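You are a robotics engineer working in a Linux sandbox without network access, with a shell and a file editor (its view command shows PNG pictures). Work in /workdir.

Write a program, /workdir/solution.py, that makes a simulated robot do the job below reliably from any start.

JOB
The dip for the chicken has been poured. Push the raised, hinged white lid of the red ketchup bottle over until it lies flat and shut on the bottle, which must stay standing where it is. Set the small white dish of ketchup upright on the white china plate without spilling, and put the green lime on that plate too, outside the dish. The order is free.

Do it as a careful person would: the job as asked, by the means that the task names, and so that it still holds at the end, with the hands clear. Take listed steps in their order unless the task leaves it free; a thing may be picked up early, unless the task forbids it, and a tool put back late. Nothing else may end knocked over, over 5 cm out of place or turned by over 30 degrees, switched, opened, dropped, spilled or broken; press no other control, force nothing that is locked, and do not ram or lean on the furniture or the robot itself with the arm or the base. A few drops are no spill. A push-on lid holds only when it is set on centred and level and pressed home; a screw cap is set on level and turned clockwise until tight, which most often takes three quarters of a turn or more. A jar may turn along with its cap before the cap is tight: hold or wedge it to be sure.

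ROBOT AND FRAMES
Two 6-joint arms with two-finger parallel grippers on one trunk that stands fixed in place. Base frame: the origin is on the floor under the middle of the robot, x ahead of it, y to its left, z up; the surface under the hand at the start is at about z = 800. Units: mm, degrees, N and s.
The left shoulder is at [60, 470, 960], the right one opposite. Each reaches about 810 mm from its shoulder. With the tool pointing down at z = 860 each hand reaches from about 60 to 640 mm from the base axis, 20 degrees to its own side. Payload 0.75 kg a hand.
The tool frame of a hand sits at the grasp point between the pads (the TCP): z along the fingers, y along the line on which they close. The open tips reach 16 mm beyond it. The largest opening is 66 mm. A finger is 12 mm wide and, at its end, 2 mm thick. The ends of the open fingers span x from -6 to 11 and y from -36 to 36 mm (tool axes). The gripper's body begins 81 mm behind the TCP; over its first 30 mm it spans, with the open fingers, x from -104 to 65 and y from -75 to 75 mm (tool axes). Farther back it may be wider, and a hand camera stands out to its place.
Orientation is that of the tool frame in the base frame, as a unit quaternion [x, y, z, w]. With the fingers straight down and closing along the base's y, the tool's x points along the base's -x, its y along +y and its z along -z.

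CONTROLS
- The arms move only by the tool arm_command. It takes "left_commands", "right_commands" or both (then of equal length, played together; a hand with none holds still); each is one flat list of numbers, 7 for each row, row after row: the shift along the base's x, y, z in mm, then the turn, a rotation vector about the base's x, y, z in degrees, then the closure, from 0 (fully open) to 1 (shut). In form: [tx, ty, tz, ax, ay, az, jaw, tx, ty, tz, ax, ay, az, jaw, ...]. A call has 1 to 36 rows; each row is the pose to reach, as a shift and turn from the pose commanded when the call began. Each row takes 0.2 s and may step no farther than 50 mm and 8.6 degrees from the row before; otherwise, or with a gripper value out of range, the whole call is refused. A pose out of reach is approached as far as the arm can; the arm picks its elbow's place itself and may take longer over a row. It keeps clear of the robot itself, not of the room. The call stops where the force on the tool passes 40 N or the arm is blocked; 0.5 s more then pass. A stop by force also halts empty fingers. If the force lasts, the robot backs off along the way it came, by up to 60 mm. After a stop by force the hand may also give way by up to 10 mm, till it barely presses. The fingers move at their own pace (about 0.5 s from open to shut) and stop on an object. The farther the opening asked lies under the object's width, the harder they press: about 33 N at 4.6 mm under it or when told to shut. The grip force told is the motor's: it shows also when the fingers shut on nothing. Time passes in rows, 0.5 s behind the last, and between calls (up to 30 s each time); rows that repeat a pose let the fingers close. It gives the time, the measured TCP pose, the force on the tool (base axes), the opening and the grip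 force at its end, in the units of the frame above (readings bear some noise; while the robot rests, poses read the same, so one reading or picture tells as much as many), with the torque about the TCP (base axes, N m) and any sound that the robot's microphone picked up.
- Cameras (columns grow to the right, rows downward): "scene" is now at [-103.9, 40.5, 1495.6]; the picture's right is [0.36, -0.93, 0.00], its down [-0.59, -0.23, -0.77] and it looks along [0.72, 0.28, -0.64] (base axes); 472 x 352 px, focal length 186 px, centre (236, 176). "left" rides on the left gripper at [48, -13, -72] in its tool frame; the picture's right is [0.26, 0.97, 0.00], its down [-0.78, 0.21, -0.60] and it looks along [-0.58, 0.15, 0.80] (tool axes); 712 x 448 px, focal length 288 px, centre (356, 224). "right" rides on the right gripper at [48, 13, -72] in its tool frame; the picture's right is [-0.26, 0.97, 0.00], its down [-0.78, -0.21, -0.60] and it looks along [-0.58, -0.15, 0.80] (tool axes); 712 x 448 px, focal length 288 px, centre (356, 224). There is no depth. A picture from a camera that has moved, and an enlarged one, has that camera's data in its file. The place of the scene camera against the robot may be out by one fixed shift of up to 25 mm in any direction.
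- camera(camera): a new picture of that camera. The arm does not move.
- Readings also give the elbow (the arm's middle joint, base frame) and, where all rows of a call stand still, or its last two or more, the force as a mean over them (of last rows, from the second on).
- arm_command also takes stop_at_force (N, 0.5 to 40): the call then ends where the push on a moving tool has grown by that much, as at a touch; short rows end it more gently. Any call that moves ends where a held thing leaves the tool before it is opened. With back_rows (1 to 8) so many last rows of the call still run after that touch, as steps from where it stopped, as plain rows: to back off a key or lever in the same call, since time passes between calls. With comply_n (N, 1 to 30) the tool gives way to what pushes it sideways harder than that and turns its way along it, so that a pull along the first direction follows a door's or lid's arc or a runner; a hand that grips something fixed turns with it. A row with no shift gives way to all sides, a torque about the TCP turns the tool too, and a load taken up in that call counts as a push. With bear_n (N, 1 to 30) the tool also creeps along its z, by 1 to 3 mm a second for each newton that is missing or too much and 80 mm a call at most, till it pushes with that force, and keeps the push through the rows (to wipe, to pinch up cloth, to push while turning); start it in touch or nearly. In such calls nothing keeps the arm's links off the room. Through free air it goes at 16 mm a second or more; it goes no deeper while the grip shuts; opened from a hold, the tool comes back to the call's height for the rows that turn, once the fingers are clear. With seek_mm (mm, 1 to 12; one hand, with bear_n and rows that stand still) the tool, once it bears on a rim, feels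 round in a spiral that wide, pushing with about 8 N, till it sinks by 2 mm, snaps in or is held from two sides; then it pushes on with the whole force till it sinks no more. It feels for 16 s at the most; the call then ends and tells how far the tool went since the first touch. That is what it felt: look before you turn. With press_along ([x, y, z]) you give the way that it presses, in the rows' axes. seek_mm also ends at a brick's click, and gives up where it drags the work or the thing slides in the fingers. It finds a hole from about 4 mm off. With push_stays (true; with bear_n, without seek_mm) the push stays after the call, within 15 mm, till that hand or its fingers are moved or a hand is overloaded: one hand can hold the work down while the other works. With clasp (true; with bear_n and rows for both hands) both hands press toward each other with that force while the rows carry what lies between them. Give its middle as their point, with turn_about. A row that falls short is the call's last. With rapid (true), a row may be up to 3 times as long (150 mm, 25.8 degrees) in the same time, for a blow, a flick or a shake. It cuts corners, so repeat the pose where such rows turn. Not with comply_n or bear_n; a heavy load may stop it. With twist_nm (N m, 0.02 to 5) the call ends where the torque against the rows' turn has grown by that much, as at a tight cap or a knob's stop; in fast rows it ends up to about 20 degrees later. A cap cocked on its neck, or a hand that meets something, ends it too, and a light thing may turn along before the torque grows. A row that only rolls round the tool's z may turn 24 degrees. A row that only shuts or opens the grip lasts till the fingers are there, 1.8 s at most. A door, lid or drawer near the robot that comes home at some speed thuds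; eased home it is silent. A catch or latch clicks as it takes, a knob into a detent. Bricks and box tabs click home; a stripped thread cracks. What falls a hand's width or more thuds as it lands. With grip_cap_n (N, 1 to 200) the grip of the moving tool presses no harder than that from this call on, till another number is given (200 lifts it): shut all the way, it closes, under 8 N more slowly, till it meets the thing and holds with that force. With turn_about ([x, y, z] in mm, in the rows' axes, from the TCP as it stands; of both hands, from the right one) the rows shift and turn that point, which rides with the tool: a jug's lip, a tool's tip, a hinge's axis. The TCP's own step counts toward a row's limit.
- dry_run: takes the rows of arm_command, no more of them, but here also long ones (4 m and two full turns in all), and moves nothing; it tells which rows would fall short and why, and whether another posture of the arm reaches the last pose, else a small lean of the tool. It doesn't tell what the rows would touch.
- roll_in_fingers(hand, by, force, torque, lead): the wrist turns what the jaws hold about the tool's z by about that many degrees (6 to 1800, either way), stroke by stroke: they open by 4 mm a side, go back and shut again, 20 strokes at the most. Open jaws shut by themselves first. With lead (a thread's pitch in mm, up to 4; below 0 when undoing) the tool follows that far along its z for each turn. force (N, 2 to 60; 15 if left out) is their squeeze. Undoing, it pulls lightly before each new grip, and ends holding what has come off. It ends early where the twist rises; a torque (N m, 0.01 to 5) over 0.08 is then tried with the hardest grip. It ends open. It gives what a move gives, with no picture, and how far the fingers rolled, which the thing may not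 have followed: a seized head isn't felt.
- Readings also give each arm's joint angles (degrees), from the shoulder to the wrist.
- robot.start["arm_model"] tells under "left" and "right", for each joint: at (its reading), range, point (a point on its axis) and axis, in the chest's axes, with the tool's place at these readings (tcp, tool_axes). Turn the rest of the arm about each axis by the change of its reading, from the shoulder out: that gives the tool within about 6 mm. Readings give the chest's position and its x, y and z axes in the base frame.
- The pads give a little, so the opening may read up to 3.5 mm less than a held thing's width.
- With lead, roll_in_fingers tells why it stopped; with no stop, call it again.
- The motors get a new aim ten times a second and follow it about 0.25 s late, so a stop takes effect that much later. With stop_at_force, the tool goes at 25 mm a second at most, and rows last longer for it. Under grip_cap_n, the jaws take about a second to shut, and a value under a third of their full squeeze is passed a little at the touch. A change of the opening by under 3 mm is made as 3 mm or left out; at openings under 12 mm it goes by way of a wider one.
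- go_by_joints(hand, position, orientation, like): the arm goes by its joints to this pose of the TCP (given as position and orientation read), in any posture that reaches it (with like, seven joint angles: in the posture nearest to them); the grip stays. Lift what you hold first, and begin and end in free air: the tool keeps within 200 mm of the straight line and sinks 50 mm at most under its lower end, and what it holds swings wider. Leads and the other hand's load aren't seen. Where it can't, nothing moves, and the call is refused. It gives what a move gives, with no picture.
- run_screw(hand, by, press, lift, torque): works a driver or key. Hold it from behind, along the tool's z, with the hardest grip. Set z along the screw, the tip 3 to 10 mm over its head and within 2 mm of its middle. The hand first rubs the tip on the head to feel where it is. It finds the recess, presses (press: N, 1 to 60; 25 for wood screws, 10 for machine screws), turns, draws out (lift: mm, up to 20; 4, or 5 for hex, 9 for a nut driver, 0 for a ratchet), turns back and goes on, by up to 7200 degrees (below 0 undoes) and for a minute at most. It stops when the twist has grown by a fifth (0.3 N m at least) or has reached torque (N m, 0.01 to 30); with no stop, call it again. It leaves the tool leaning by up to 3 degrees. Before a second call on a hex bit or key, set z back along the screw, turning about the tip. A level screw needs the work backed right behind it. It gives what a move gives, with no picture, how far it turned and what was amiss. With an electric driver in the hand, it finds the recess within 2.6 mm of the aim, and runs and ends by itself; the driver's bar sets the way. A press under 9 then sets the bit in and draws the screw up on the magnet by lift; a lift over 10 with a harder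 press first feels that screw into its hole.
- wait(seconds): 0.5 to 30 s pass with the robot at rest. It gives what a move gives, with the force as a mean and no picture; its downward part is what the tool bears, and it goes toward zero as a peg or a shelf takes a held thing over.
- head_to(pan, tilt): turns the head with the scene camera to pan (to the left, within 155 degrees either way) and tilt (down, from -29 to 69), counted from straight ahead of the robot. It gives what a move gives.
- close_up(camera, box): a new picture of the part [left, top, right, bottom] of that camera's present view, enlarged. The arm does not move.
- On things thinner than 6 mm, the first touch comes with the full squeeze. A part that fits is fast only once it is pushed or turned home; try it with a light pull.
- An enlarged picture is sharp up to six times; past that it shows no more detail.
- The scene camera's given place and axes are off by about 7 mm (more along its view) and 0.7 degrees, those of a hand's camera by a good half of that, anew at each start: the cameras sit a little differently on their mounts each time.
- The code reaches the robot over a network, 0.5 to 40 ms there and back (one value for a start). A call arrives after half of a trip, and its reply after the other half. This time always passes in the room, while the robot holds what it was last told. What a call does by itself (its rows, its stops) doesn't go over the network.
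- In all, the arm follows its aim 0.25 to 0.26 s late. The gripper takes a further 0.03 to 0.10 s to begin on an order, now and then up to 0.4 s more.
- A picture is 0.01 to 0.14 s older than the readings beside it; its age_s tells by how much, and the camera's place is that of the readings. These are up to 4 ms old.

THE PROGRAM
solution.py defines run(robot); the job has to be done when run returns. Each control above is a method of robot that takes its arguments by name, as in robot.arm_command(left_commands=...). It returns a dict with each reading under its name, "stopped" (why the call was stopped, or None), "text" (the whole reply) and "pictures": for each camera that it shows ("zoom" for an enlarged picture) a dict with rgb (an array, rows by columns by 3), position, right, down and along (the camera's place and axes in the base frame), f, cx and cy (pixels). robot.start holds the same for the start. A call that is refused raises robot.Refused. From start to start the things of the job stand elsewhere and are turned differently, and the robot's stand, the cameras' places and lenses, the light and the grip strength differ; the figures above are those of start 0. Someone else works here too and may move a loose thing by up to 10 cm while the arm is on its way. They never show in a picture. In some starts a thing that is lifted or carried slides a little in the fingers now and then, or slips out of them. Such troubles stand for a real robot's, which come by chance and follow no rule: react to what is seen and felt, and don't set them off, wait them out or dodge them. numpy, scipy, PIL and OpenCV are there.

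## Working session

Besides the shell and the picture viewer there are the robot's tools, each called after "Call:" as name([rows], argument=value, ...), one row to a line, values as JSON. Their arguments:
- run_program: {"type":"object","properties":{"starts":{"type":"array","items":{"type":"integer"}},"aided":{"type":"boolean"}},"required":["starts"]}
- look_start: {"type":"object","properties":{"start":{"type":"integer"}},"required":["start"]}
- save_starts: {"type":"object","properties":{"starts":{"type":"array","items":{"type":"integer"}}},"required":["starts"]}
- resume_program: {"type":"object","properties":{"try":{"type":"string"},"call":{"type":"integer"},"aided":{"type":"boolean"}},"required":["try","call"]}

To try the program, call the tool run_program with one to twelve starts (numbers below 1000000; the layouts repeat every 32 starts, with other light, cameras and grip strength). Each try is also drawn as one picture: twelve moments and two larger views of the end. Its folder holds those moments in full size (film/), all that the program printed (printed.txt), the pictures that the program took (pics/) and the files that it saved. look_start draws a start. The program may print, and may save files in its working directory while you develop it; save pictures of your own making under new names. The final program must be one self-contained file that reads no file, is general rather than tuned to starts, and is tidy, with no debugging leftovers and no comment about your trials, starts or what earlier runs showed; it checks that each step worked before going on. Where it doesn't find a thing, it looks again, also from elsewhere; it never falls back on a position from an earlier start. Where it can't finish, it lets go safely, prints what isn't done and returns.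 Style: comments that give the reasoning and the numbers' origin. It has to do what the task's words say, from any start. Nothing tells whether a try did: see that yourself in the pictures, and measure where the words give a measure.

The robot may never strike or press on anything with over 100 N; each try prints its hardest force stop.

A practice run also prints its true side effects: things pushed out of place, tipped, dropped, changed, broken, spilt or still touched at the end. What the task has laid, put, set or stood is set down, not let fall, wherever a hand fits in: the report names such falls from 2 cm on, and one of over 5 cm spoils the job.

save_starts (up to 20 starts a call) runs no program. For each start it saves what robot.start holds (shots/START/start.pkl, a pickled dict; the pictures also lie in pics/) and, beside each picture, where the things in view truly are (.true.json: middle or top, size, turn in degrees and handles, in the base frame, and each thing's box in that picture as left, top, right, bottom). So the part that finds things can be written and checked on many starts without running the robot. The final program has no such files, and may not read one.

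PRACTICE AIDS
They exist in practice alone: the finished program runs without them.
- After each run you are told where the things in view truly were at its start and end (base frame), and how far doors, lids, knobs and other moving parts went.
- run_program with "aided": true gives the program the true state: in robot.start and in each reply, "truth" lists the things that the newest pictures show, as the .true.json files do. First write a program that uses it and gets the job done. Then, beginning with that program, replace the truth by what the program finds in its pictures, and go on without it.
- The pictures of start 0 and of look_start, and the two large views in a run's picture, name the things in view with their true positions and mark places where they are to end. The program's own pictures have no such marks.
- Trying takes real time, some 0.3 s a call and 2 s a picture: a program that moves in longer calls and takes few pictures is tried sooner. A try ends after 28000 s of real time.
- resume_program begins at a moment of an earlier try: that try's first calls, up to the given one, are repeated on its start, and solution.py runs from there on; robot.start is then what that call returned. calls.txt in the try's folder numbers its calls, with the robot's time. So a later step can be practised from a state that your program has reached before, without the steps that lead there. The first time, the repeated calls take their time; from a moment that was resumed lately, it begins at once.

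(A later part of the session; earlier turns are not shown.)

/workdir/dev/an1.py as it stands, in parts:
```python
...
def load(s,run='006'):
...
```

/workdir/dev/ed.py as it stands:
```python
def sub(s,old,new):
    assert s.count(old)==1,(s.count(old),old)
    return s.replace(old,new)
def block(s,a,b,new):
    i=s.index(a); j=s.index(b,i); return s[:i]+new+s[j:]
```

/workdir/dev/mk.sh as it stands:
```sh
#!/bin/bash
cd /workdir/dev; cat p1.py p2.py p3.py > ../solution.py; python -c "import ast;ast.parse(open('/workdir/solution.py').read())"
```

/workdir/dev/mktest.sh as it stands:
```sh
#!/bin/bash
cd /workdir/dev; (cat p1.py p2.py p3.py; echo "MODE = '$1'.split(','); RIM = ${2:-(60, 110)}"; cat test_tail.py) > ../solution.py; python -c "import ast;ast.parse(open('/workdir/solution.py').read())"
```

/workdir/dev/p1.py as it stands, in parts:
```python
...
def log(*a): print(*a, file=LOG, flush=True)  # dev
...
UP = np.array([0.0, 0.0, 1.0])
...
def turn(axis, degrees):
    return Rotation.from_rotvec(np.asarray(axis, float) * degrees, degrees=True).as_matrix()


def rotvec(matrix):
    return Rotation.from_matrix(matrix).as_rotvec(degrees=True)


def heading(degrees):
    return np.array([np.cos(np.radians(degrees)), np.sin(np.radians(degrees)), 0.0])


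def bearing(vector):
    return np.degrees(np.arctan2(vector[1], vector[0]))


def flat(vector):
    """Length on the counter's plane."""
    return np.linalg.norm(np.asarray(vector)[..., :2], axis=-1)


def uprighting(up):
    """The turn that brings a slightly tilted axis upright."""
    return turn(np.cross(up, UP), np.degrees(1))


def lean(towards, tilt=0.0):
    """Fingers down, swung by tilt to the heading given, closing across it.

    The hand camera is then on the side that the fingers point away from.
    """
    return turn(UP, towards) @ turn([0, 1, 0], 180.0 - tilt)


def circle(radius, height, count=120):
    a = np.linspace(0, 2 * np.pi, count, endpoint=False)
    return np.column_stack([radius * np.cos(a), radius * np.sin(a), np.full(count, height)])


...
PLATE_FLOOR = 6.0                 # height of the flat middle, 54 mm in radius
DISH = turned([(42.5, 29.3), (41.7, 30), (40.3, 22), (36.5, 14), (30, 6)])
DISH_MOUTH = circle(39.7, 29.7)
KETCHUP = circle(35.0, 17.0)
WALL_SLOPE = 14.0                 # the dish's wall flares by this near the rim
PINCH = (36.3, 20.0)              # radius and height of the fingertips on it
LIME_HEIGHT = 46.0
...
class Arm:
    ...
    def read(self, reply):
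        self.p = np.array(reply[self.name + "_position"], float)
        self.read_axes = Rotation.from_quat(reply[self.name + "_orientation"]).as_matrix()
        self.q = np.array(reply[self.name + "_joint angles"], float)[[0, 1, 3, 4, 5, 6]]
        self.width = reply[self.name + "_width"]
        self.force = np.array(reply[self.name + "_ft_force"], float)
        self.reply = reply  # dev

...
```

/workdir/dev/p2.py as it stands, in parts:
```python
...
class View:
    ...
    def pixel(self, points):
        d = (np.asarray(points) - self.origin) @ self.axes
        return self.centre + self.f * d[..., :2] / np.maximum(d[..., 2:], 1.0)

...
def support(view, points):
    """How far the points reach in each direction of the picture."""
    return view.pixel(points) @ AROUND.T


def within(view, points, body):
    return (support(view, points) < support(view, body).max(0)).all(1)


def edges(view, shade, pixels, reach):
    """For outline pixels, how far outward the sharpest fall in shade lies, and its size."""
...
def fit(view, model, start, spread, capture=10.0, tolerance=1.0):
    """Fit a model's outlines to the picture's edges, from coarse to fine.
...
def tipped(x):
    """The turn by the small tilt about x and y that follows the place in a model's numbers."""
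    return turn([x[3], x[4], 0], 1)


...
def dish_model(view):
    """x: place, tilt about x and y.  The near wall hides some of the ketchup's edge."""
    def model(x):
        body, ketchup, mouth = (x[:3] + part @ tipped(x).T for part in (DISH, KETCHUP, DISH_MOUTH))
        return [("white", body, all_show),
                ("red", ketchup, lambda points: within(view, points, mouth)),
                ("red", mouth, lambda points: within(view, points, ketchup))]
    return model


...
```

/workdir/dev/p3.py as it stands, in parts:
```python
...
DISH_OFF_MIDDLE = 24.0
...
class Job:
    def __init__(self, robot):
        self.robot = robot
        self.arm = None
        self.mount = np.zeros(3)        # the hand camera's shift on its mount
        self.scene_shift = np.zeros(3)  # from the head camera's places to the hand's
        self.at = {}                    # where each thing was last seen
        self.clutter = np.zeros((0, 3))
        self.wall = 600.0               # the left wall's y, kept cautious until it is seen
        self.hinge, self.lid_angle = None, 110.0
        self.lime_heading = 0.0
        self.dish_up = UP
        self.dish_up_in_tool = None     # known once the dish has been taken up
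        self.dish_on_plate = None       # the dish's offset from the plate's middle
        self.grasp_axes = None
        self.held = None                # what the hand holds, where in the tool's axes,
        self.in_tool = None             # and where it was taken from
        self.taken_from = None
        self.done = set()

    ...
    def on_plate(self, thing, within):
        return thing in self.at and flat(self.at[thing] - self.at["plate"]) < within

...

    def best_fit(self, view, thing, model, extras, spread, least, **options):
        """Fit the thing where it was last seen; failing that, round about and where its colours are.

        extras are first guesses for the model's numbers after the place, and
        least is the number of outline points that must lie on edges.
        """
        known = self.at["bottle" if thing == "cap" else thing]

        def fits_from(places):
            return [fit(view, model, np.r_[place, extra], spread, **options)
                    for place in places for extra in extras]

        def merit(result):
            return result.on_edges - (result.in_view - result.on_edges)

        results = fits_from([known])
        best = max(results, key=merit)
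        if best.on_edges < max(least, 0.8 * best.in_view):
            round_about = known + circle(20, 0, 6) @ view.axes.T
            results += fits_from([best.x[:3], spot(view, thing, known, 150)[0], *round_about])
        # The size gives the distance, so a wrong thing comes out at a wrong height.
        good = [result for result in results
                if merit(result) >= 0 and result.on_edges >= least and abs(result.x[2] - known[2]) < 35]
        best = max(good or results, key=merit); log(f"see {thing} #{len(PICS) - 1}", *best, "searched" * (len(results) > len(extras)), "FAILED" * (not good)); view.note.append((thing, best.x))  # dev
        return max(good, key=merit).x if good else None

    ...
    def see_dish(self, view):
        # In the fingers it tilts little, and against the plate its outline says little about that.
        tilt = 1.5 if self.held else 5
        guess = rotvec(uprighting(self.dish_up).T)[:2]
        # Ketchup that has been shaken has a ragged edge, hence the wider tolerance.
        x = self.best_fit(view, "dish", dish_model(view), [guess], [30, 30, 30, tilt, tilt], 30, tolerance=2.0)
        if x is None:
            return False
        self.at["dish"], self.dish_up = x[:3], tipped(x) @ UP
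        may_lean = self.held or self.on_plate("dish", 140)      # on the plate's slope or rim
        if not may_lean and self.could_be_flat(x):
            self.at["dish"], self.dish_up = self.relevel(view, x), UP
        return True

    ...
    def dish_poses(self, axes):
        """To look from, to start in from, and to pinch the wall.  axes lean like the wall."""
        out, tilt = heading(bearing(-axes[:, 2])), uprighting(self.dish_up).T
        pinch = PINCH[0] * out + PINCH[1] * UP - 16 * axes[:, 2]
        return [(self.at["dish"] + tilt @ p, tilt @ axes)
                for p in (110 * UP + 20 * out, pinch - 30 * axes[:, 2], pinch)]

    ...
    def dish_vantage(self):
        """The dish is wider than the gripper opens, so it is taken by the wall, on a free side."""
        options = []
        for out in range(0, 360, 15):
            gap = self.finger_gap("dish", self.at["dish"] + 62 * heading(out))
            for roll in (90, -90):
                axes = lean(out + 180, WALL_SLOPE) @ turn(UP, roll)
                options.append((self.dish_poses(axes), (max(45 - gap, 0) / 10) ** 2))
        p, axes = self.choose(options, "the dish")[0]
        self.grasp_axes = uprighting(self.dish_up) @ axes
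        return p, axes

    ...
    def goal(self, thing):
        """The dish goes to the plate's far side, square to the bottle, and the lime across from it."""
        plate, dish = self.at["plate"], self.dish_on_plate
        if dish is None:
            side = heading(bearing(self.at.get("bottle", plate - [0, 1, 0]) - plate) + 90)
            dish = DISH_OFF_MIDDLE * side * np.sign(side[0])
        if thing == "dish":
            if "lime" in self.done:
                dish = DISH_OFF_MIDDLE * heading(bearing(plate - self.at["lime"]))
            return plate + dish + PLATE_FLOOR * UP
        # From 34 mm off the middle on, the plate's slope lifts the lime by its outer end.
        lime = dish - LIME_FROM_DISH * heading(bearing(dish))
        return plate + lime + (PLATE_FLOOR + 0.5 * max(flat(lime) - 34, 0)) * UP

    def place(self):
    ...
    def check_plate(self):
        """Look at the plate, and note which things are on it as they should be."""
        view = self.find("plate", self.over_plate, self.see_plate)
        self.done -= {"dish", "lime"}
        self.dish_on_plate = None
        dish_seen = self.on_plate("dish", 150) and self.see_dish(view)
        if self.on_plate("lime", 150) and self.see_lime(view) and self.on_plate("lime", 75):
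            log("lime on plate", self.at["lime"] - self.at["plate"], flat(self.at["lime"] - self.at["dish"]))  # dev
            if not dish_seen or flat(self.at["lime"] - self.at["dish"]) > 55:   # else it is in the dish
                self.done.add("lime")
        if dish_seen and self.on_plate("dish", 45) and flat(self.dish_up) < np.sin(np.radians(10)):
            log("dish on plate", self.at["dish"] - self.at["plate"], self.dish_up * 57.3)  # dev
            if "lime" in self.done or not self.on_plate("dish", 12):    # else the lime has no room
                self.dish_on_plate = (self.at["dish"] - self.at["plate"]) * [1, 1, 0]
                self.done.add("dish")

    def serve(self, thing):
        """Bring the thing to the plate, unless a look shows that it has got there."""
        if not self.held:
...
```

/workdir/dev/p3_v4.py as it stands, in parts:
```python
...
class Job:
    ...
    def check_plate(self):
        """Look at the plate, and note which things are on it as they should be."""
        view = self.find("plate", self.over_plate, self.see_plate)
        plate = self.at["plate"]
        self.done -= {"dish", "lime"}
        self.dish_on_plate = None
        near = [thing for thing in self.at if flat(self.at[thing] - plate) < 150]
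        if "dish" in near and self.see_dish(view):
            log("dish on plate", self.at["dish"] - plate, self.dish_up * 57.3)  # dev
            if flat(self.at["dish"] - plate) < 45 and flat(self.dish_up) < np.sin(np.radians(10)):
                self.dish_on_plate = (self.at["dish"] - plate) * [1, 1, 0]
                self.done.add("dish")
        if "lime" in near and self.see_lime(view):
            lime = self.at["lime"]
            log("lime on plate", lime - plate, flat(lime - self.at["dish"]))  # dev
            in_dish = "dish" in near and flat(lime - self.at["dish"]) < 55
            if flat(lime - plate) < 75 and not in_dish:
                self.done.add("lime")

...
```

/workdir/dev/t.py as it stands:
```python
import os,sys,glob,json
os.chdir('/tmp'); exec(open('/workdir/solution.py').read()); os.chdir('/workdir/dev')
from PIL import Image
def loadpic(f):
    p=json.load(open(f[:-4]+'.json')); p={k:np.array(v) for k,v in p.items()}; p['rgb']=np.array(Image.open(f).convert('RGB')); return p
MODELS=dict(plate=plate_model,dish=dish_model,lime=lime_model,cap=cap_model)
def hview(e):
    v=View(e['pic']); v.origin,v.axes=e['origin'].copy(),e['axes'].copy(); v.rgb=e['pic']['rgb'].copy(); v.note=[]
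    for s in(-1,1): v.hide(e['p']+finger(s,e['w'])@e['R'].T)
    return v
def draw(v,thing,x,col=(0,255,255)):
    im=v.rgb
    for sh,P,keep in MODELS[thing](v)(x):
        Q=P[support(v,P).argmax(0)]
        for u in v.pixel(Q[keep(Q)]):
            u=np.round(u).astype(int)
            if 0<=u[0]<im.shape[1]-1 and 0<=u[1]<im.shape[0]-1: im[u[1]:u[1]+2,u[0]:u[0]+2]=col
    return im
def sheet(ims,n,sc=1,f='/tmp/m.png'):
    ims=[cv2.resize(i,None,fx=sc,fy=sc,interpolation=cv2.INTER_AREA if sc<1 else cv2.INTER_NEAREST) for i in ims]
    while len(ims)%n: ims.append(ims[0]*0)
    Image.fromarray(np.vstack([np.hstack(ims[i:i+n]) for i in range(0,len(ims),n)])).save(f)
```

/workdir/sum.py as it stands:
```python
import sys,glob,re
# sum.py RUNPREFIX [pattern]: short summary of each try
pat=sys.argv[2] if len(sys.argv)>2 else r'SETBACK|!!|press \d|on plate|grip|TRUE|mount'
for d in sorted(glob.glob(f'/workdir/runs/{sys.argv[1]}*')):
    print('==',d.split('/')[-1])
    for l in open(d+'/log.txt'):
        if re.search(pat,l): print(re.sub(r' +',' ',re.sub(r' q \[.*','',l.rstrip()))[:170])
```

```bash
cd /workdir; python sum.py 024 'INJECT|SETBACK|FAILED|on plate'
```

```text
== 024_start14
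INJECT bottle [410. 35. 800.] -> [333.3 57.6 800. ] 43.414527400244246
INJECT drop dish 58.61813418036128
SETBACK serve the dish has slipped out of the fingers
dish on plate [-0.1 26.2 1.4] [ 0.2 6.2 57. ]
dish on plate [-0.4 26.2 1.7] [ 0.5 6.1 57. ]
INJECT drop lime 105.50032740879172
SETBACK serve the arm was stopped: stopped in row 4 (left hand): the held thing left the tool; the commanded pose is now the measured one
SETBACK serve the lime has slipped out of the fingers
dish on plate [-0.4 25.9 0.9] [ 0.1 6.1 57. ]
lime on plate [ 0.5 -40.5 8.3] 66.8019173857402
dish on plate [ 0.3 26.3 0. ] [-0.9 6.4 56.9]
== 024_start27
INJECT bottle [467. -79. 800.] -> [462.6 0.9 800. ] 7.811000202389607
INJECT drop dish 110.42623035482167
SETBACK serve the dish has slipped out of the fingers
see dish #18 [510.2 216. 811.7 -21.8 2.4] 50 119 searched FAILED
SETBACK serve the dish is not where it was
see dish #21 [510.5 214.5 806.9 -18.3 0.7] 54 120 searched FAILED
SETBACK serve the dish is not where it was
see dish #24 [510.7 215.3 806. -17.7 0.5] 53 120 searched FAILED
SETBACK serve the dish is not where it was
see dish #27 [510.5 215.1 806.4 -17.8 0.8] 46 112 searched FAILED
SETBACK serve the dish is not where it was
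see dish #30 [510.7 215.1 806.6 -18.1 0.7] 54 116 searched FAILED
SETBACK serve the dish is not where it was
see dish #33 [510.7 214.6 806.2 -18.6 0.5] 53 111 searched FAILED
SETBACK serve the dish is not where it was
see dish #36 [510.3 215.2 806.7 -18. 1.2] 50 107 searched FAILED
SETBACK serve the dish is not where it was
see dish #39 [511.2 214.7 806.4 -18.3 -0. ] 49 111 searched FAILED
SETBACK serve the dish is not where it was
see dish #42 [510.3 213.3 805.6 -19.5 1.2] 53 118 searched FAILED
SETBACK serve the dish is not where it was
INJECT drop lime 68.16959389534918
SETBACK serve the lime has slipped out of the fingers
lime on plate [-24.4 -11.7 8.9] 132.4378842023219
lime on plate [-24.4 -11.5 9.2] 132.411305543187
see dish #50 [511.1 214.3 806.4 -19. 0.4] 50 115 searched FAILED
SETBACK serve the dish is not where it was
lime on plate [-24.4 -11.6 9. ] 132.42170998721818
see dish #53 [510.9 214. 806.5 -19.3 0.7] 50 118 searched FAILED
SETBACK serve the dish is not where it was
lime on plate [-24.4 -11.5 9.3] 132.30304647953614
see dish #56 [510.5 215.1 806.3 -18. 1. ] 51 115 searched FAILED
SETBACK serve the dish is not where it was
lime on plate [-24.5 -11.5 9.3] 132.3784814942826
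see dish #59 [511.3 215. 806.8 -18.8 0.2] 54 116 searched FAILED
SETBACK serve the dish is not where it was
lime on plate [-24.3 -11.6 9.3] 132.3578566813073
see dish #62 [510.7 214.2 806.4 -18.7 0.4] 61 123 searched FAILED
SETBACK serve the dish is not where it was
lime on plate [-24.5 -11.6 9.1] 132.42825505283082
see dish #65 [510.6 212.9 804.5 -19.2 0.5] 50 114 searched FAILED
SETBACK serve the dish is not where it was
lime on plate [-24.5 -11.5 9.2] 132.39978576845357
see dish #69 [511. 211.9 805.4 -22.6 0.9] 49 111 searched FAILED
SETBACK serve the dish is not where it was
lime on plate [-24.5 -11.5 9.4] 132.4493477419984
see dish #72 [510.6 214.8 805.3 -18.1 0.5] 57 115 searched FAILED
SETBACK serve the dish is not where it was
lime on plate [-24.3 -11.5 9.3] 132.30436530598416
see dish #75 [510.8 214.6 806.2 -18.8 0.5] 59 122 searched FAILED
SETBACK serve the dish is not where it was
lime on plate [-24.5 -11.6 9. ] 132.53503462732078
see dish #79 [511.2 211.6 805.1 -22.5 0.8] 50 112 searched FAILED
SETBACK serve the dish is not where it was
== 024_start51
INJECT bottle [ 476. -124. 800.] -> [ 398.6 -144.2 800. ] 60
INJECT drop dish 57.32695454221373
SETBACK serve the dish has slipped out of the fingers
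dish on plate [-1.9 24.6 3.2] [-1.5 2.5 57.2]
dish on plate [-1.8 24.6 2.9] [-1.7 2.5 57.2]
INJECT drop lime 100.85098884426182
SETBACK serve the lime has slipped out of the fingers
dish on plate [-1.5 23.7 1.8] [-1.5 3.9 57.1]
SETBACK serve the arm cannot reach to carry the lime
SETBACK serve the arm cannot reach to carry the lime
SETBACK serve the arm cannot reach to carry the lime
SETBACK serve the arm cannot reach to carry the lime
SETBACK serve the arm cannot reach to carry the lime
SETBACK serve the arm cannot reach to carry the lime
SETBACK serve the arm cannot reach to carry the lime
SETBACK serve the arm cannot reach to carry the lime
SETBACK serve the arm cannot reach to carry the lime
dish on plate [-1.3 23.7 1.6] [-1.7 4.2 57.1]
SETBACK serve the arm cannot reach to carry the lime
SETBACK serve the arm cannot reach to carry the lime
SETBACK serve the arm cannot reach to carry the lime
SETBACK serve the arm cannot reach to carry the lime
SETBACK serve the arm cannot reach to carry the lime
SETBACK serve the arm cannot reach to carry the lime
SETBACK serve the arm cannot reach to carry the lime
SETBACK serve the arm cannot reach to carry the lime
SETBACK serve the arm cannot reach to carry the lime
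SETBACK serve the arm cannot reach to carry the lime
== 024_start57
INJECT bottle [398. 62. 800.] -> [318. 60.3 800. ] 48.01168770760346
INJECT drop dish 71.92073992760447
SETBACK serve the dish has slipped out of the fingers
dish on plate [ 3. 21. 0.7] [ 0.5 7. 56.9]
dish on plate [ 2.8 21. 1. ] [ 0.5 7.2 56.8]
INJECT drop lime 75.82886006361684
SETBACK serve the lime has slipped out of the fingers
lime on plate [-38.1 45.6 19.4] 67.25604294657572
dish on plate [18.2 8.8 4. ] [ 2.6 1.5 57.2]
== 024_start7
INJECT bottle [467. 23. 800.] -> [387. 23.2 800. ] 45.08764351723689
INJECT drop dish 94.96607505392753
SETBACK serve the arm was stopped: stopped in row 17 (left hand): the held thing left the tool; the commanded pose is now the measured one
SETBACK serve the dish has slipped out of the fingers
see dish #22 [503.8 203.8 820.2 0.6 -1.5] 36 77 searched FAILED
see dish #23 [503.9 202. 811.9 -2.5 1.9] 35 77 searched FAILED
dish on plate [27.9 -8.6 6.6] [ 0.8 2.4 57.2]
INJECT drop lime 82.53767519800766
SETBACK serve the lime has slipped out of the fingers
lime on plate [-10.4 44.5 4. ] 65.36011435640286
dish on plate [27.5 -8.8 7.1] [ 1.1 1.9 57.3]
== 024_start9
INJECT bottle [344. -22. 800.] -> [275.4 19.2 800. ] 43.31259979791651
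INJECT drop dish 78.78140968576116
SETBACK serve the dish has slipped out of the fingers
dish on plate [ 3.6 24.3 3.8] [ 1.3 1.8 57.3]
dish on plate [ 3.8 24.3 3.5] [ 0.9 1.6 57.3]
INJECT drop lime 63.57380144073511
lime on plate [ -8.5 -41.3 14.4] 67.35077278433874
dish on plate [ 4. 24.9 2.6] [-0.2 1.2 57.3]
```

```bash
cd /workdir; sed -n '/INJECT drop dish/,/see dish #21/p' runs/024_start27/log.txt | grep -v '^  t=' | cut -c1-160 | head -40; cat dev/pics.py; cd dev; python pics.py 2 1 ../runs/024_start27:16,17,18,20
```

```text
INJECT drop dish 110.42623035482167
see dish #15 [533.3 311.2 803.2  -9.5   7.2] 51 78 searched 
dish in hand [ 2.8 22.4 56.6] up [ 7.1  9.5 56.1]
choose carry the dish 0 0.23
carry height 31.795759156237636 [-0. -0. -0. 15.]
grip 10.0 -> 10.0 0.0
grip 0.0 -> 0.0 26.0
SETBACK serve the dish has slipped out of the fingers
choose the plate 0 0.0
see plate #16 [478.9 105.  801.1   1.   -0.1] 60 63  
level [-2.2 -0.6 -0. ]
see dish #16 [509.1 211.4 812.8 -33.4   8. ] 94 117  
choose the dish 9 0.68
see dish #17 [511.7 211.8 809.4 -21.3  -3. ] 73 144 searched 
see dish #18 [510.2 216.  811.7 -21.8   2.4] 50 119 searched FAILED
SETBACK serve the dish is not where it was
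choose the plate 0 0.0
see plate #19 [479.  102.3 801.5   0.   -0. ] 58 61  
level [-2.2 -0.6 -0. ]
see dish #19 [509.2 211.3 813.3 -33.6   7.9] 88 115 searched 
choose the dish 9 0.68
see dish #20 [510.7 212.7 809.7 -20.   -1.4] 75 144 searched 
see dish #21 [510.5 214.5 806.9 -18.3   0.7] 54 120 searched FAILED
from t import *
ims=[]
for a in sys.argv[3:]:
    r,ii=a.split(':'); D=pickle.load(open(glob.glob(f'../runs/{r}/log.pkl')[0],'rb'))
    for i in map(int,ii.split(',')):
        e=D['pics'][i]; v=hview(e)
        for th,x in e['fits']: draw(v,th,x)
        cv2.putText(v.rgb,f'#{i}',(5,25),0,.9,(255,255,0),2); ims.append(v.rgb)
sheet(ims,int(sys.argv[1]),float(sys.argv[2]))
```

View /tmp/m.png

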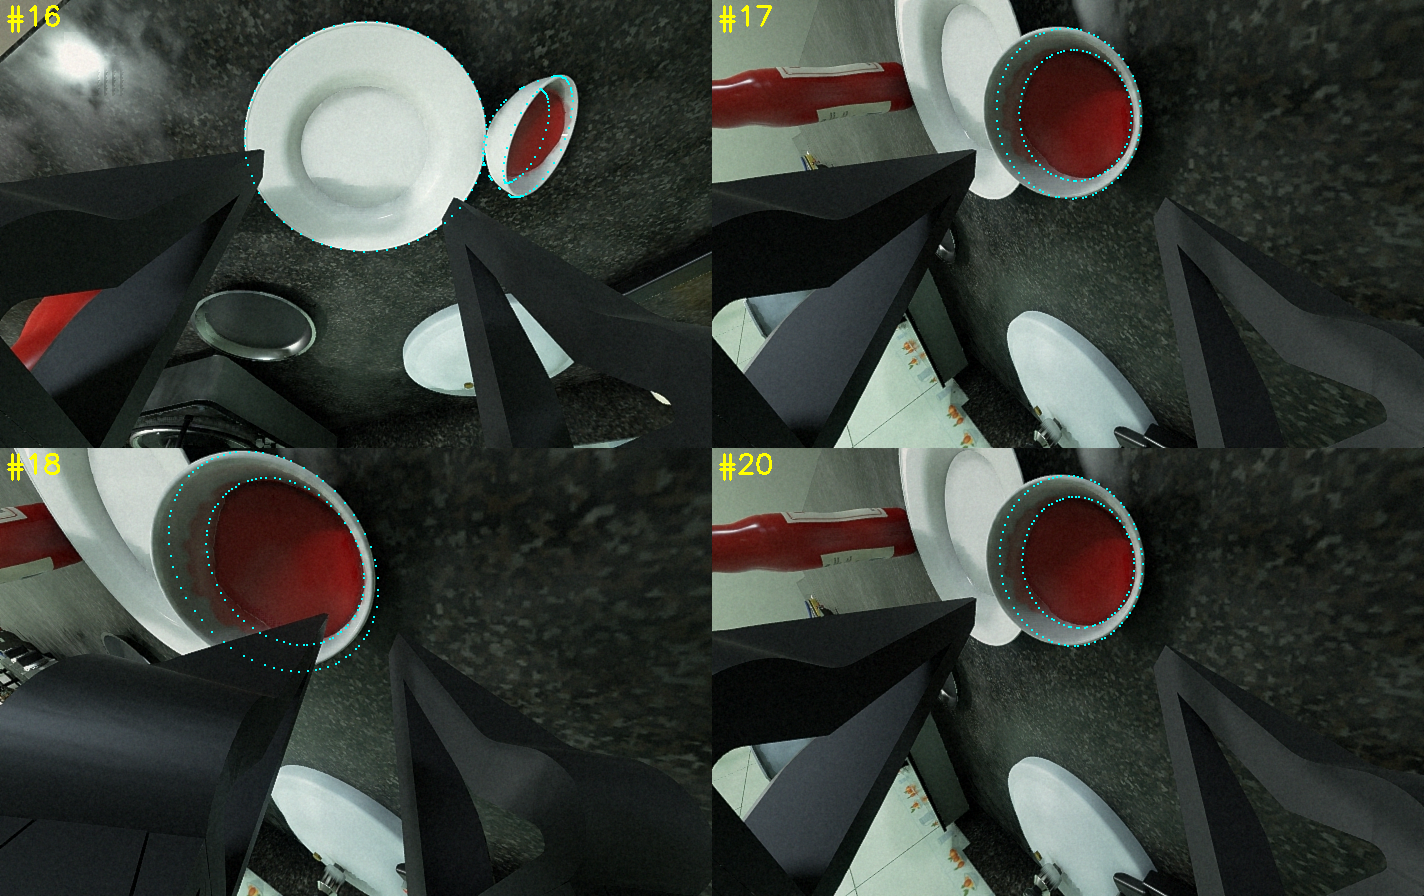

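```bash
cd /workdir/dev; ./mk.sh; cat t.py; cat > lean1.py <<'EOF'
from t import *
D=pickle.load(open('../runs/024_start27/log.pkl','rb'))
INNER=np.array([(0,14),(4,22),(8,28),(14,33.4),(17,35),(22,37.3),(29.7,39.7)])
def ring(sx,sy):
    u=circle(1,0); h=np.full(len(u),17.)
    for _ in range(4):
        r=np.interp(h,*INNER.T); h=np.clip(17+r*(u[:,0]*sx+u[:,1]*sy),2,29.7)
    return u*r[:,None]+h[:,None]*UP
def model_(view):
    def model(x):
        body, ketchup, mouth = (x[:3] + part @ tipped(x).T for part in (DISH, ring(np.radians(x[5]),np.radians(x[6])), DISH_MOUTH))
        return [("white", body, all_show),("red", ketchup, lambda points: within(view, points, mouth)),("red", mouth, lambda points: within(view, points, ketchup))]
    return model
ims=[]
for i in (16,17,18,19,20,21,47,48,49,50):
    e=D['pics'][i]; v=hview(e)
    r=fit(v,model_(v),np.r_[509.1,211.4,812.8,-33.4,8,0,8],[30,30,30,1.5,1.5,15,15],tolerance=2.0)
    r0=fit(v,dish_model(v),np.r_[509.1,211.4,812.8,-33.4,8],[30,30,30,.5,.5],tolerance=2.0)
    print(i,*r,'|',*r0)
    for _,pts,_ in model_(v)(r.x):
        for p in v.pixel(pts[support(v,pts).argmax(0)]): cv2.circle(v.rgb,tuple(np.round(p).astype(int)),1,(0,255,255),-1)
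    if i in(16,17,18,21): ims.append(v.rgb)
sheet(ims,2,1)
EOF
python lean1.py
```

```text
import os,sys,glob,json
os.chdir('/tmp'); exec(open('/workdir/solution.py').read()); os.chdir('/workdir/dev')
from PIL import Image
def loadpic(f):
    p=json.load(open(f[:-4]+'.json')); p={k:np.array(v) for k,v in p.items()}; p['rgb']=np.array(Image.open(f).convert('RGB')); return p
MODELS=dict(plate=plate_model,dish=dish_model,lime=lime_model,cap=cap_model)
def hview(e):
    v=View(e['pic']); v.origin,v.axes=e['origin'].copy(),e['axes'].copy(); v.rgb=e['pic']['rgb'].copy(); v.note=[]
    for s in(-1,1): v.hide(e['p']+finger(s,e['w'])@e['R'].T)
    return v
def draw(v,thing,x,col=(0,255,255)):
    im=v.rgb
    for sh,P,keep in MODELS[thing](v)(x):
        Q=P[support(v,P).argmax(0)]
        for u in v.pixel(Q[keep(Q)]):
            u=np.round(u).astype(int)
            if 0<=u[0]<im.shape[1]-1 and 0<=u[1]<im.shape[0]-1: im[u[1]:u[1]+2,u[0]:u[0]+2]=col
    return im
def sheet(ims,n,sc=1,f='/tmp/m.png'):
    ims=[cv2.resize(i,None,fx=sc,fy=sc,interpolation=cv2.INTER_AREA if sc<1 else cv2.INTER_NEAREST) for i in ims]
    while len(ims)%n: ims.append(ims[0]*0)
    Image.fromarray(np.vstack([np.hstack(ims[i:i+n]) for i in range(0,len(ims),n)])).save(f)
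16 [509.5 214.  814.4 -32.6   7.8   3.1   8.8] 111 121 | [509.1 213.7 814.9 -32.8   7.9] 93 117
17 [507.4 207.8 816.6 -35.    7.5   4.4  11.9] 88 144 | [507.3 209.  816.6 -33.3   7.7] 61 144
18 [506.9 208.9 815.5 -34.6   8.1   6.6  11.7] 69 119 | [506.9 209.4 815.5 -33.8   8. ] 44 117
19 [509.6 211.5 812.8 -33.4   7.9   3.2   8.9] 114 122 | [509.2 211.3 813.3 -33.5   8. ] 88 115
20 [507.3 208.  816.8 -34.4   7.    3.9  12. ] 87 144 | [507.  209.3 817.  -33.3   7.8] 62 144
21 [507.3 208.5 811.2 -30.5   6.6   6.2  11.3] 64 120 | [510.5 203.1 800.4 -32.8   7.9] 31 120
47 [509.7 211.4 813.6 -33.4   8.1   8.3   8.7] 102 122 | [509.7 211.4 813.7 -33.4   8. ] 90 115
48 [509.4 211.5 813.6 -33.5   8.    3.7   8.4] 98 121 | [509.5 211.5 813.6 -33.5   8. ] 92 116
49 [507.8 208.7 816.3 -32.2   6.2  -1.5  16.5] 103 144 | [510.1 201.8 800.9 -32.9   7.6] 49 144
50 [508.1 209.5 815.1 -33.1   6.   10.   14. ] 61 109 | [511.2 205.6 801.9 -33.2   7.8] 40 120
```

View /tmp/m.png

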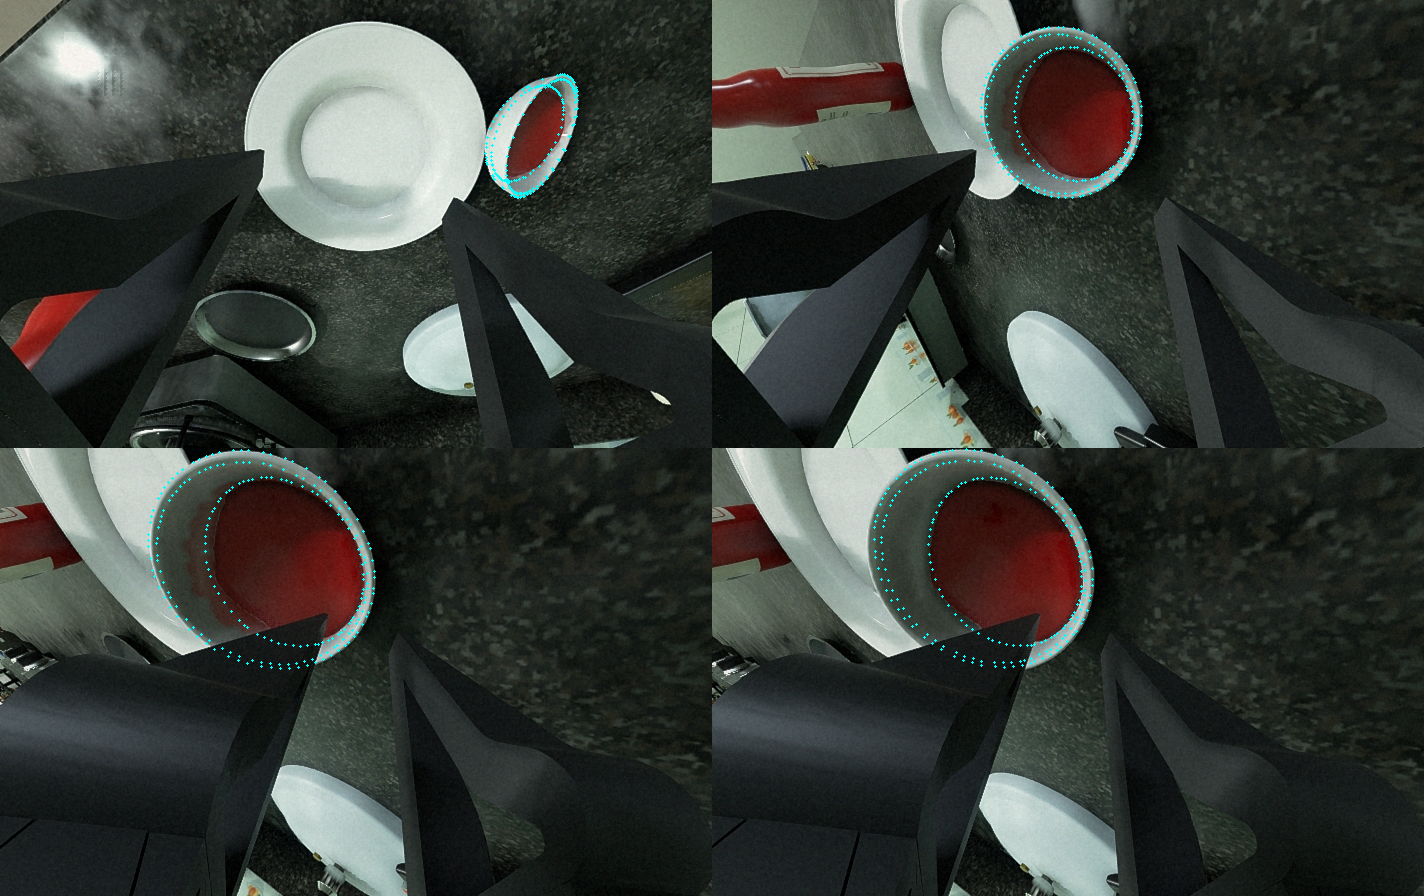

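```bash
cd /workdir/dev; cat > lean2.py <<'EOF'
from t import *
D=pickle.load(open('../runs/024_start27/log.pkl','rb'))
def model_(view,k,t0,curve):
    def model(x):
        axes=tipped(x); low=-axes[2,:2]; s=flat(low)
        slope=low*k*max(s-t0,0)/max(s,1e-6)
        rise=KETCHUP[:,:2]@slope
        K=KETCHUP*(1+(0.4*rise-curve*rise**2)/35)[:,None]; K[:,2]=17+rise
        body, ketchup, mouth = (x[:3] + part @ axes.T for part in (DISH, K, DISH_MOUTH))
        return [("white", body, all_show),("red", ketchup, lambda points: within(view, points, mouth)),("red", mouth, lambda points: within(view, points, ketchup))]
    return model
ims=[]
for k,t0,curve in ((.6,.17,0),(.8,.17,0),(.6,.17,.03),(.8,.17,.03),(.8,.17,.02),(1,.17,.02)):
  print(k,curve)
  for seq in ((16,17,18),(19,20,21),(48,49,50)):
    x=np.r_[505,215,803,0,0] if seq[0]==16 else np.r_[509.1,211.4,812.8,-33.4,8]; out=[]
    for i in seq:
        e=D['pics'][i]; v=hview(e)
        r=fit(v,model_(v,k,t0,curve),x,[30,30,30,5,5],tolerance=2.0)
        r=max(r,fit(v,model_(v,k,t0,curve),r.x,[30,30,30,5,5],tolerance=2.0),key=lambda r:2*r[1]-r[2]); x=r.x
        out.append(f"{np.round(x).astype(int)} {r[1]}/{r[2]}")
    print('   ',' '.join(out))
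EOF
python lean2.py
```

```text
0.6 0
    [509 214 814 -32   8] 100/121 [507 208 817 -35   8] 86/144 [507 209 816 -34   8] 62/119
    [509 211 813 -34   8] 100/121 [507 208 817 -35   7] 82/144 [510 209 809 -27   1] 63/119
    [509 211 813 -34   9] 93/121 [509 210 809 -24   3] 90/144 [508 210 815 -33   8] 68/113
0.8 0
    [509 214 814 -32   8] 93/122 [508 208 816 -33   5] 80/144 [508 208 815 -34   6] 59/118
    [509 211 813 -34   8] 89/122 [508 209 816 -32   5] 81/144 [510 209 809 -27   1] 66/119
    [509 211 813 -34   8] 82/123 [508 208 816 -32   5] 83/144 [509 210 815 -32   4] 58/111
0.6 0.03
    [510 214 814 -33   8] 112/122 [508 208 817 -34   7] 70/144 [507 210 816 -34   8] 49/119
    [509 211 813 -34   8] 112/122 [511 212 808 -20  -1] 81/144 [509 212 808 -23   4] 62/121
    [509 211 813 -34   8] 96/122 [507 209 817 -33   9] 78/144 [507 211 816 -33   9] 58/114
0.8 0.03
    [509 214 814 -33   8] 91/122 [512 211 807 -21  -3] 79/144 [507 210 816 -34   8] 49/118
    [509 211 813 -34   8] 91/122 [511 212 808 -20  -2] 78/144 [506 210 816 -33  10] 49/119
    [509 211 813 -34   8] 82/123 [507 209 817 -34   9] 77/144 [507 210 815 -33   9] 54/111
0.8 0.02
    [509 214 814 -32   8] 90/122 [508 207 817 -36   7] 69/144 [507 210 816 -34   9] 49/118
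    [509 211 813 -34   8] 89/122 [507 208 817 -35   7] 72/144 [506 210 815 -34  11] 58/120
    [509 212 813 -34   8] 83/123 [507 208 817 -35   8] 87/144 [507 210 815 -34  10] 68/110
1 0.02
    [509 214 815 -33   8] 88/123 [508 207 816 -35   6] 68/144 [507 209 816 -35   8] 53/118
    [509 211 813 -34   8] 86/122 [511 209 810 -26  -1] 75/144 [506 212 811 -26  10] 57/120
    [509 212 813 -33   8] 82/124 [508 208 816 -35   7] 85/144 [507 209 815 -35  10] 59/111
```

```bash
cd /workdir/dev; python - <<'EOF'
from ed import sub, block
s = open('p2.py').read()
s = sub(s, '''    """x: place, tilt about x and y.  The near wall hides some of the ketchup's edge."""
    def model(x):
        body, ketchup, mouth = (x[:3] + part @ tipped(x).T for part in (DISH, KETCHUP, DISH_MOUTH))
''', '''    """x: place, tilt about x and y.  The near wall hides some of the ketchup's edge."""
    def model(x):
        # Past a tilt of 10 degrees the ketchup runs up the lower wall, a good half of the way to level.
        down = -tipped(x)[2, :2]
        rise = KETCHUP[:, :2] @ down * 0.6 * (1 - 0.17 / max(flat(down), 0.17))
        edge = KETCHUP + rise[:, None] * UP_THE_WALL
        body, ketchup, mouth = (x[:3] + part @ tipped(x).T for part in (DISH, edge, DISH_MOUTH))
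''')
open('p2.py', 'w').write(s)
s = open('p1.py').read()
s = sub(s, '''KETCHUP = circle(35.0, 17.0)
''', '''KETCHUP = circle(35.0, 17.0)
UP_THE_WALL = circle(0.4, 1.0)    # a millimetre's rise from the ketchup's edge
''')
open('p1.py', 'w').write(s)
s = open('p3.py').read()
s = sub(s, '''    def best_fit(self, view, thing, model, extras, spread, least, **options):''',
 '''    def best_fit(self, view, thing, model, extras, spread, least, share=0.5, **options):''')
s = sub(s, '''        extras are first guesses for the model's numbers after the place, and
        least is the number of outline points that must lie on edges.
''', '''        extras are first guesses for the model's numbers after the place.  Of the
        outline's points in view, at least this number and this share must lie on edges.
''')
s = sub(s, '''        good = [result for result in results
                if merit(result) >= 0 and result.on_edges >= least and abs(result.x[2] - known[2]) < 35]
''', '''        good = [result for result in results if abs(result.x[2] - known[2]) < 35
                and result.on_edges >= max(least, share * result.in_view)]
''')
s = block(s, '''        # In the fingers it tilts little''', '''        if x is None:
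            return False
        self.at["dish"], self.dish_up''', '''        # Held, or leaning on the plate's rim, it keeps its tilt, and against the white
        # plate less of its outline shows.  Shaken ketchup has a ragged edge.
        leans = flat(self.dish_up) > np.sin(np.radians(12))
        tilt = 1.5 if self.held or leans else 5
        guess = rotvec(uprighting(self.dish_up).T)[:2]
        x = self.best_fit(view, "dish", dish_model(view), [guess], [30, 30, 30, tilt, tilt], 30,
                          share=0.4 if leans else 0.5, tolerance=2.0)
''')
s = sub(s, '''        """The dish is wider than the gripper opens, so it is taken by the wall, on a free side."""
''', '''        """The dish is wider than the gripper opens, so it is taken by the wall, on a free side.

        If it leans, its low side is too near the counter and full of ketchup.
        """
''')
s = sub(s, '''            for roll in (90, -90):
                axes = lean(out + 180, WALL_SLOPE) @ turn(UP, roll)
                options.append((self.dish_poses(axes), (max(45 - gap, 0) / 10) ** 2))
''', '''            cost = (max(45 - gap, 0) / 10) ** 2 + 40 * max(heading(out) @ self.dish_up, 0) ** 2
            options += [(self.dish_poses(lean(out + 180, WALL_SLOPE) @ turn(UP, roll)), cost)
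                        for roll in (90, -90)]
''')
s = block(s, '''        plate, dish = self.at["plate"], self.dish_on_plate
''', '''        # From 34 mm off the middle on''', '''        plate = self.at["plate"]
        side = heading(bearing(self.at.get("bottle", plate - [0, 1, 0]) - plate) + 90)
        side = heading(bearing(plate - self.at["lime"])) if "lime" in self.done else side * np.sign(side[0])
        dish = DISH_OFF_MIDDLE * side
        if thing == "dish":
            return plate + dish + PLATE_FLOOR * UP
        if self.dish_on_plate is not None:
            dish = self.dish_on_plate
''')
s = sub(s, '''        self.dish_on_plate = None
        dish_seen''', '''        self.dish_on_plate, self.dish_up = None, UP
        dish_seen''')
s = sub(s, '''            if "lime" in self.done or not self.on_plate("dish", 12):    # else the lime has no room
                self.dish_on_plate = (self.at["dish"] - self.at["plate"]) * [1, 1, 0]
                self.done.add("dish")
''', '''            self.dish_on_plate = (self.at["dish"] - self.at["plate"]) * [1, 1, 0]
            # Anywhere but in its place, it may leave the lime no room that the hand can reach.
            if "lime" in self.done or flat(self.at["dish"] - self.goal("dish")) < 15:
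                self.done.add("dish")
''')
open('p3.py', 'w').write(s)
EOF
./mktest.sh rim "(100, 122)"; sed -n '/    def goal/,/    def place/p' p3.py; grep -h 'dish on plate' ../runs/02[0-3]*/log.txt | python -c "
import sys,re,numpy as np
P=np.array([re.search(r'\[([^\]]*)\]',l).group(1).split() for l in sys.stdin],float); r=np.hypot(P[:,0],P[:,1]); print(len(r), r.min(), r.max(), np.abs(P[:,1]).max())"
```

```text
    def goal(self, thing):
        """The dish goes to the plate's far side, square to the bottle, and the lime across from it."""
        plate = self.at["plate"]
        side = heading(bearing(self.at.get("bottle", plate - [0, 1, 0]) - plate) + 90)
        side = heading(bearing(plate - self.at["lime"])) if "lime" in self.done else side * np.sign(side[0])
        dish = DISH_OFF_MIDDLE * side
        if thing == "dish":
            return plate + dish + PLATE_FLOOR * UP
        if self.dish_on_plate is not None:
            dish = self.dish_on_plate
        # From 34 mm off the middle on, the plate's slope lifts the lime by its outer end.
        lime = dish - LIME_FROM_DISH * heading(bearing(dish))
        return plate + lime + (PLATE_FLOOR + 0.5 * max(flat(lime) - 34, 0)) * UP

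    def place(self):
91 23.50319127267614 35.412003614593736 9.9
```

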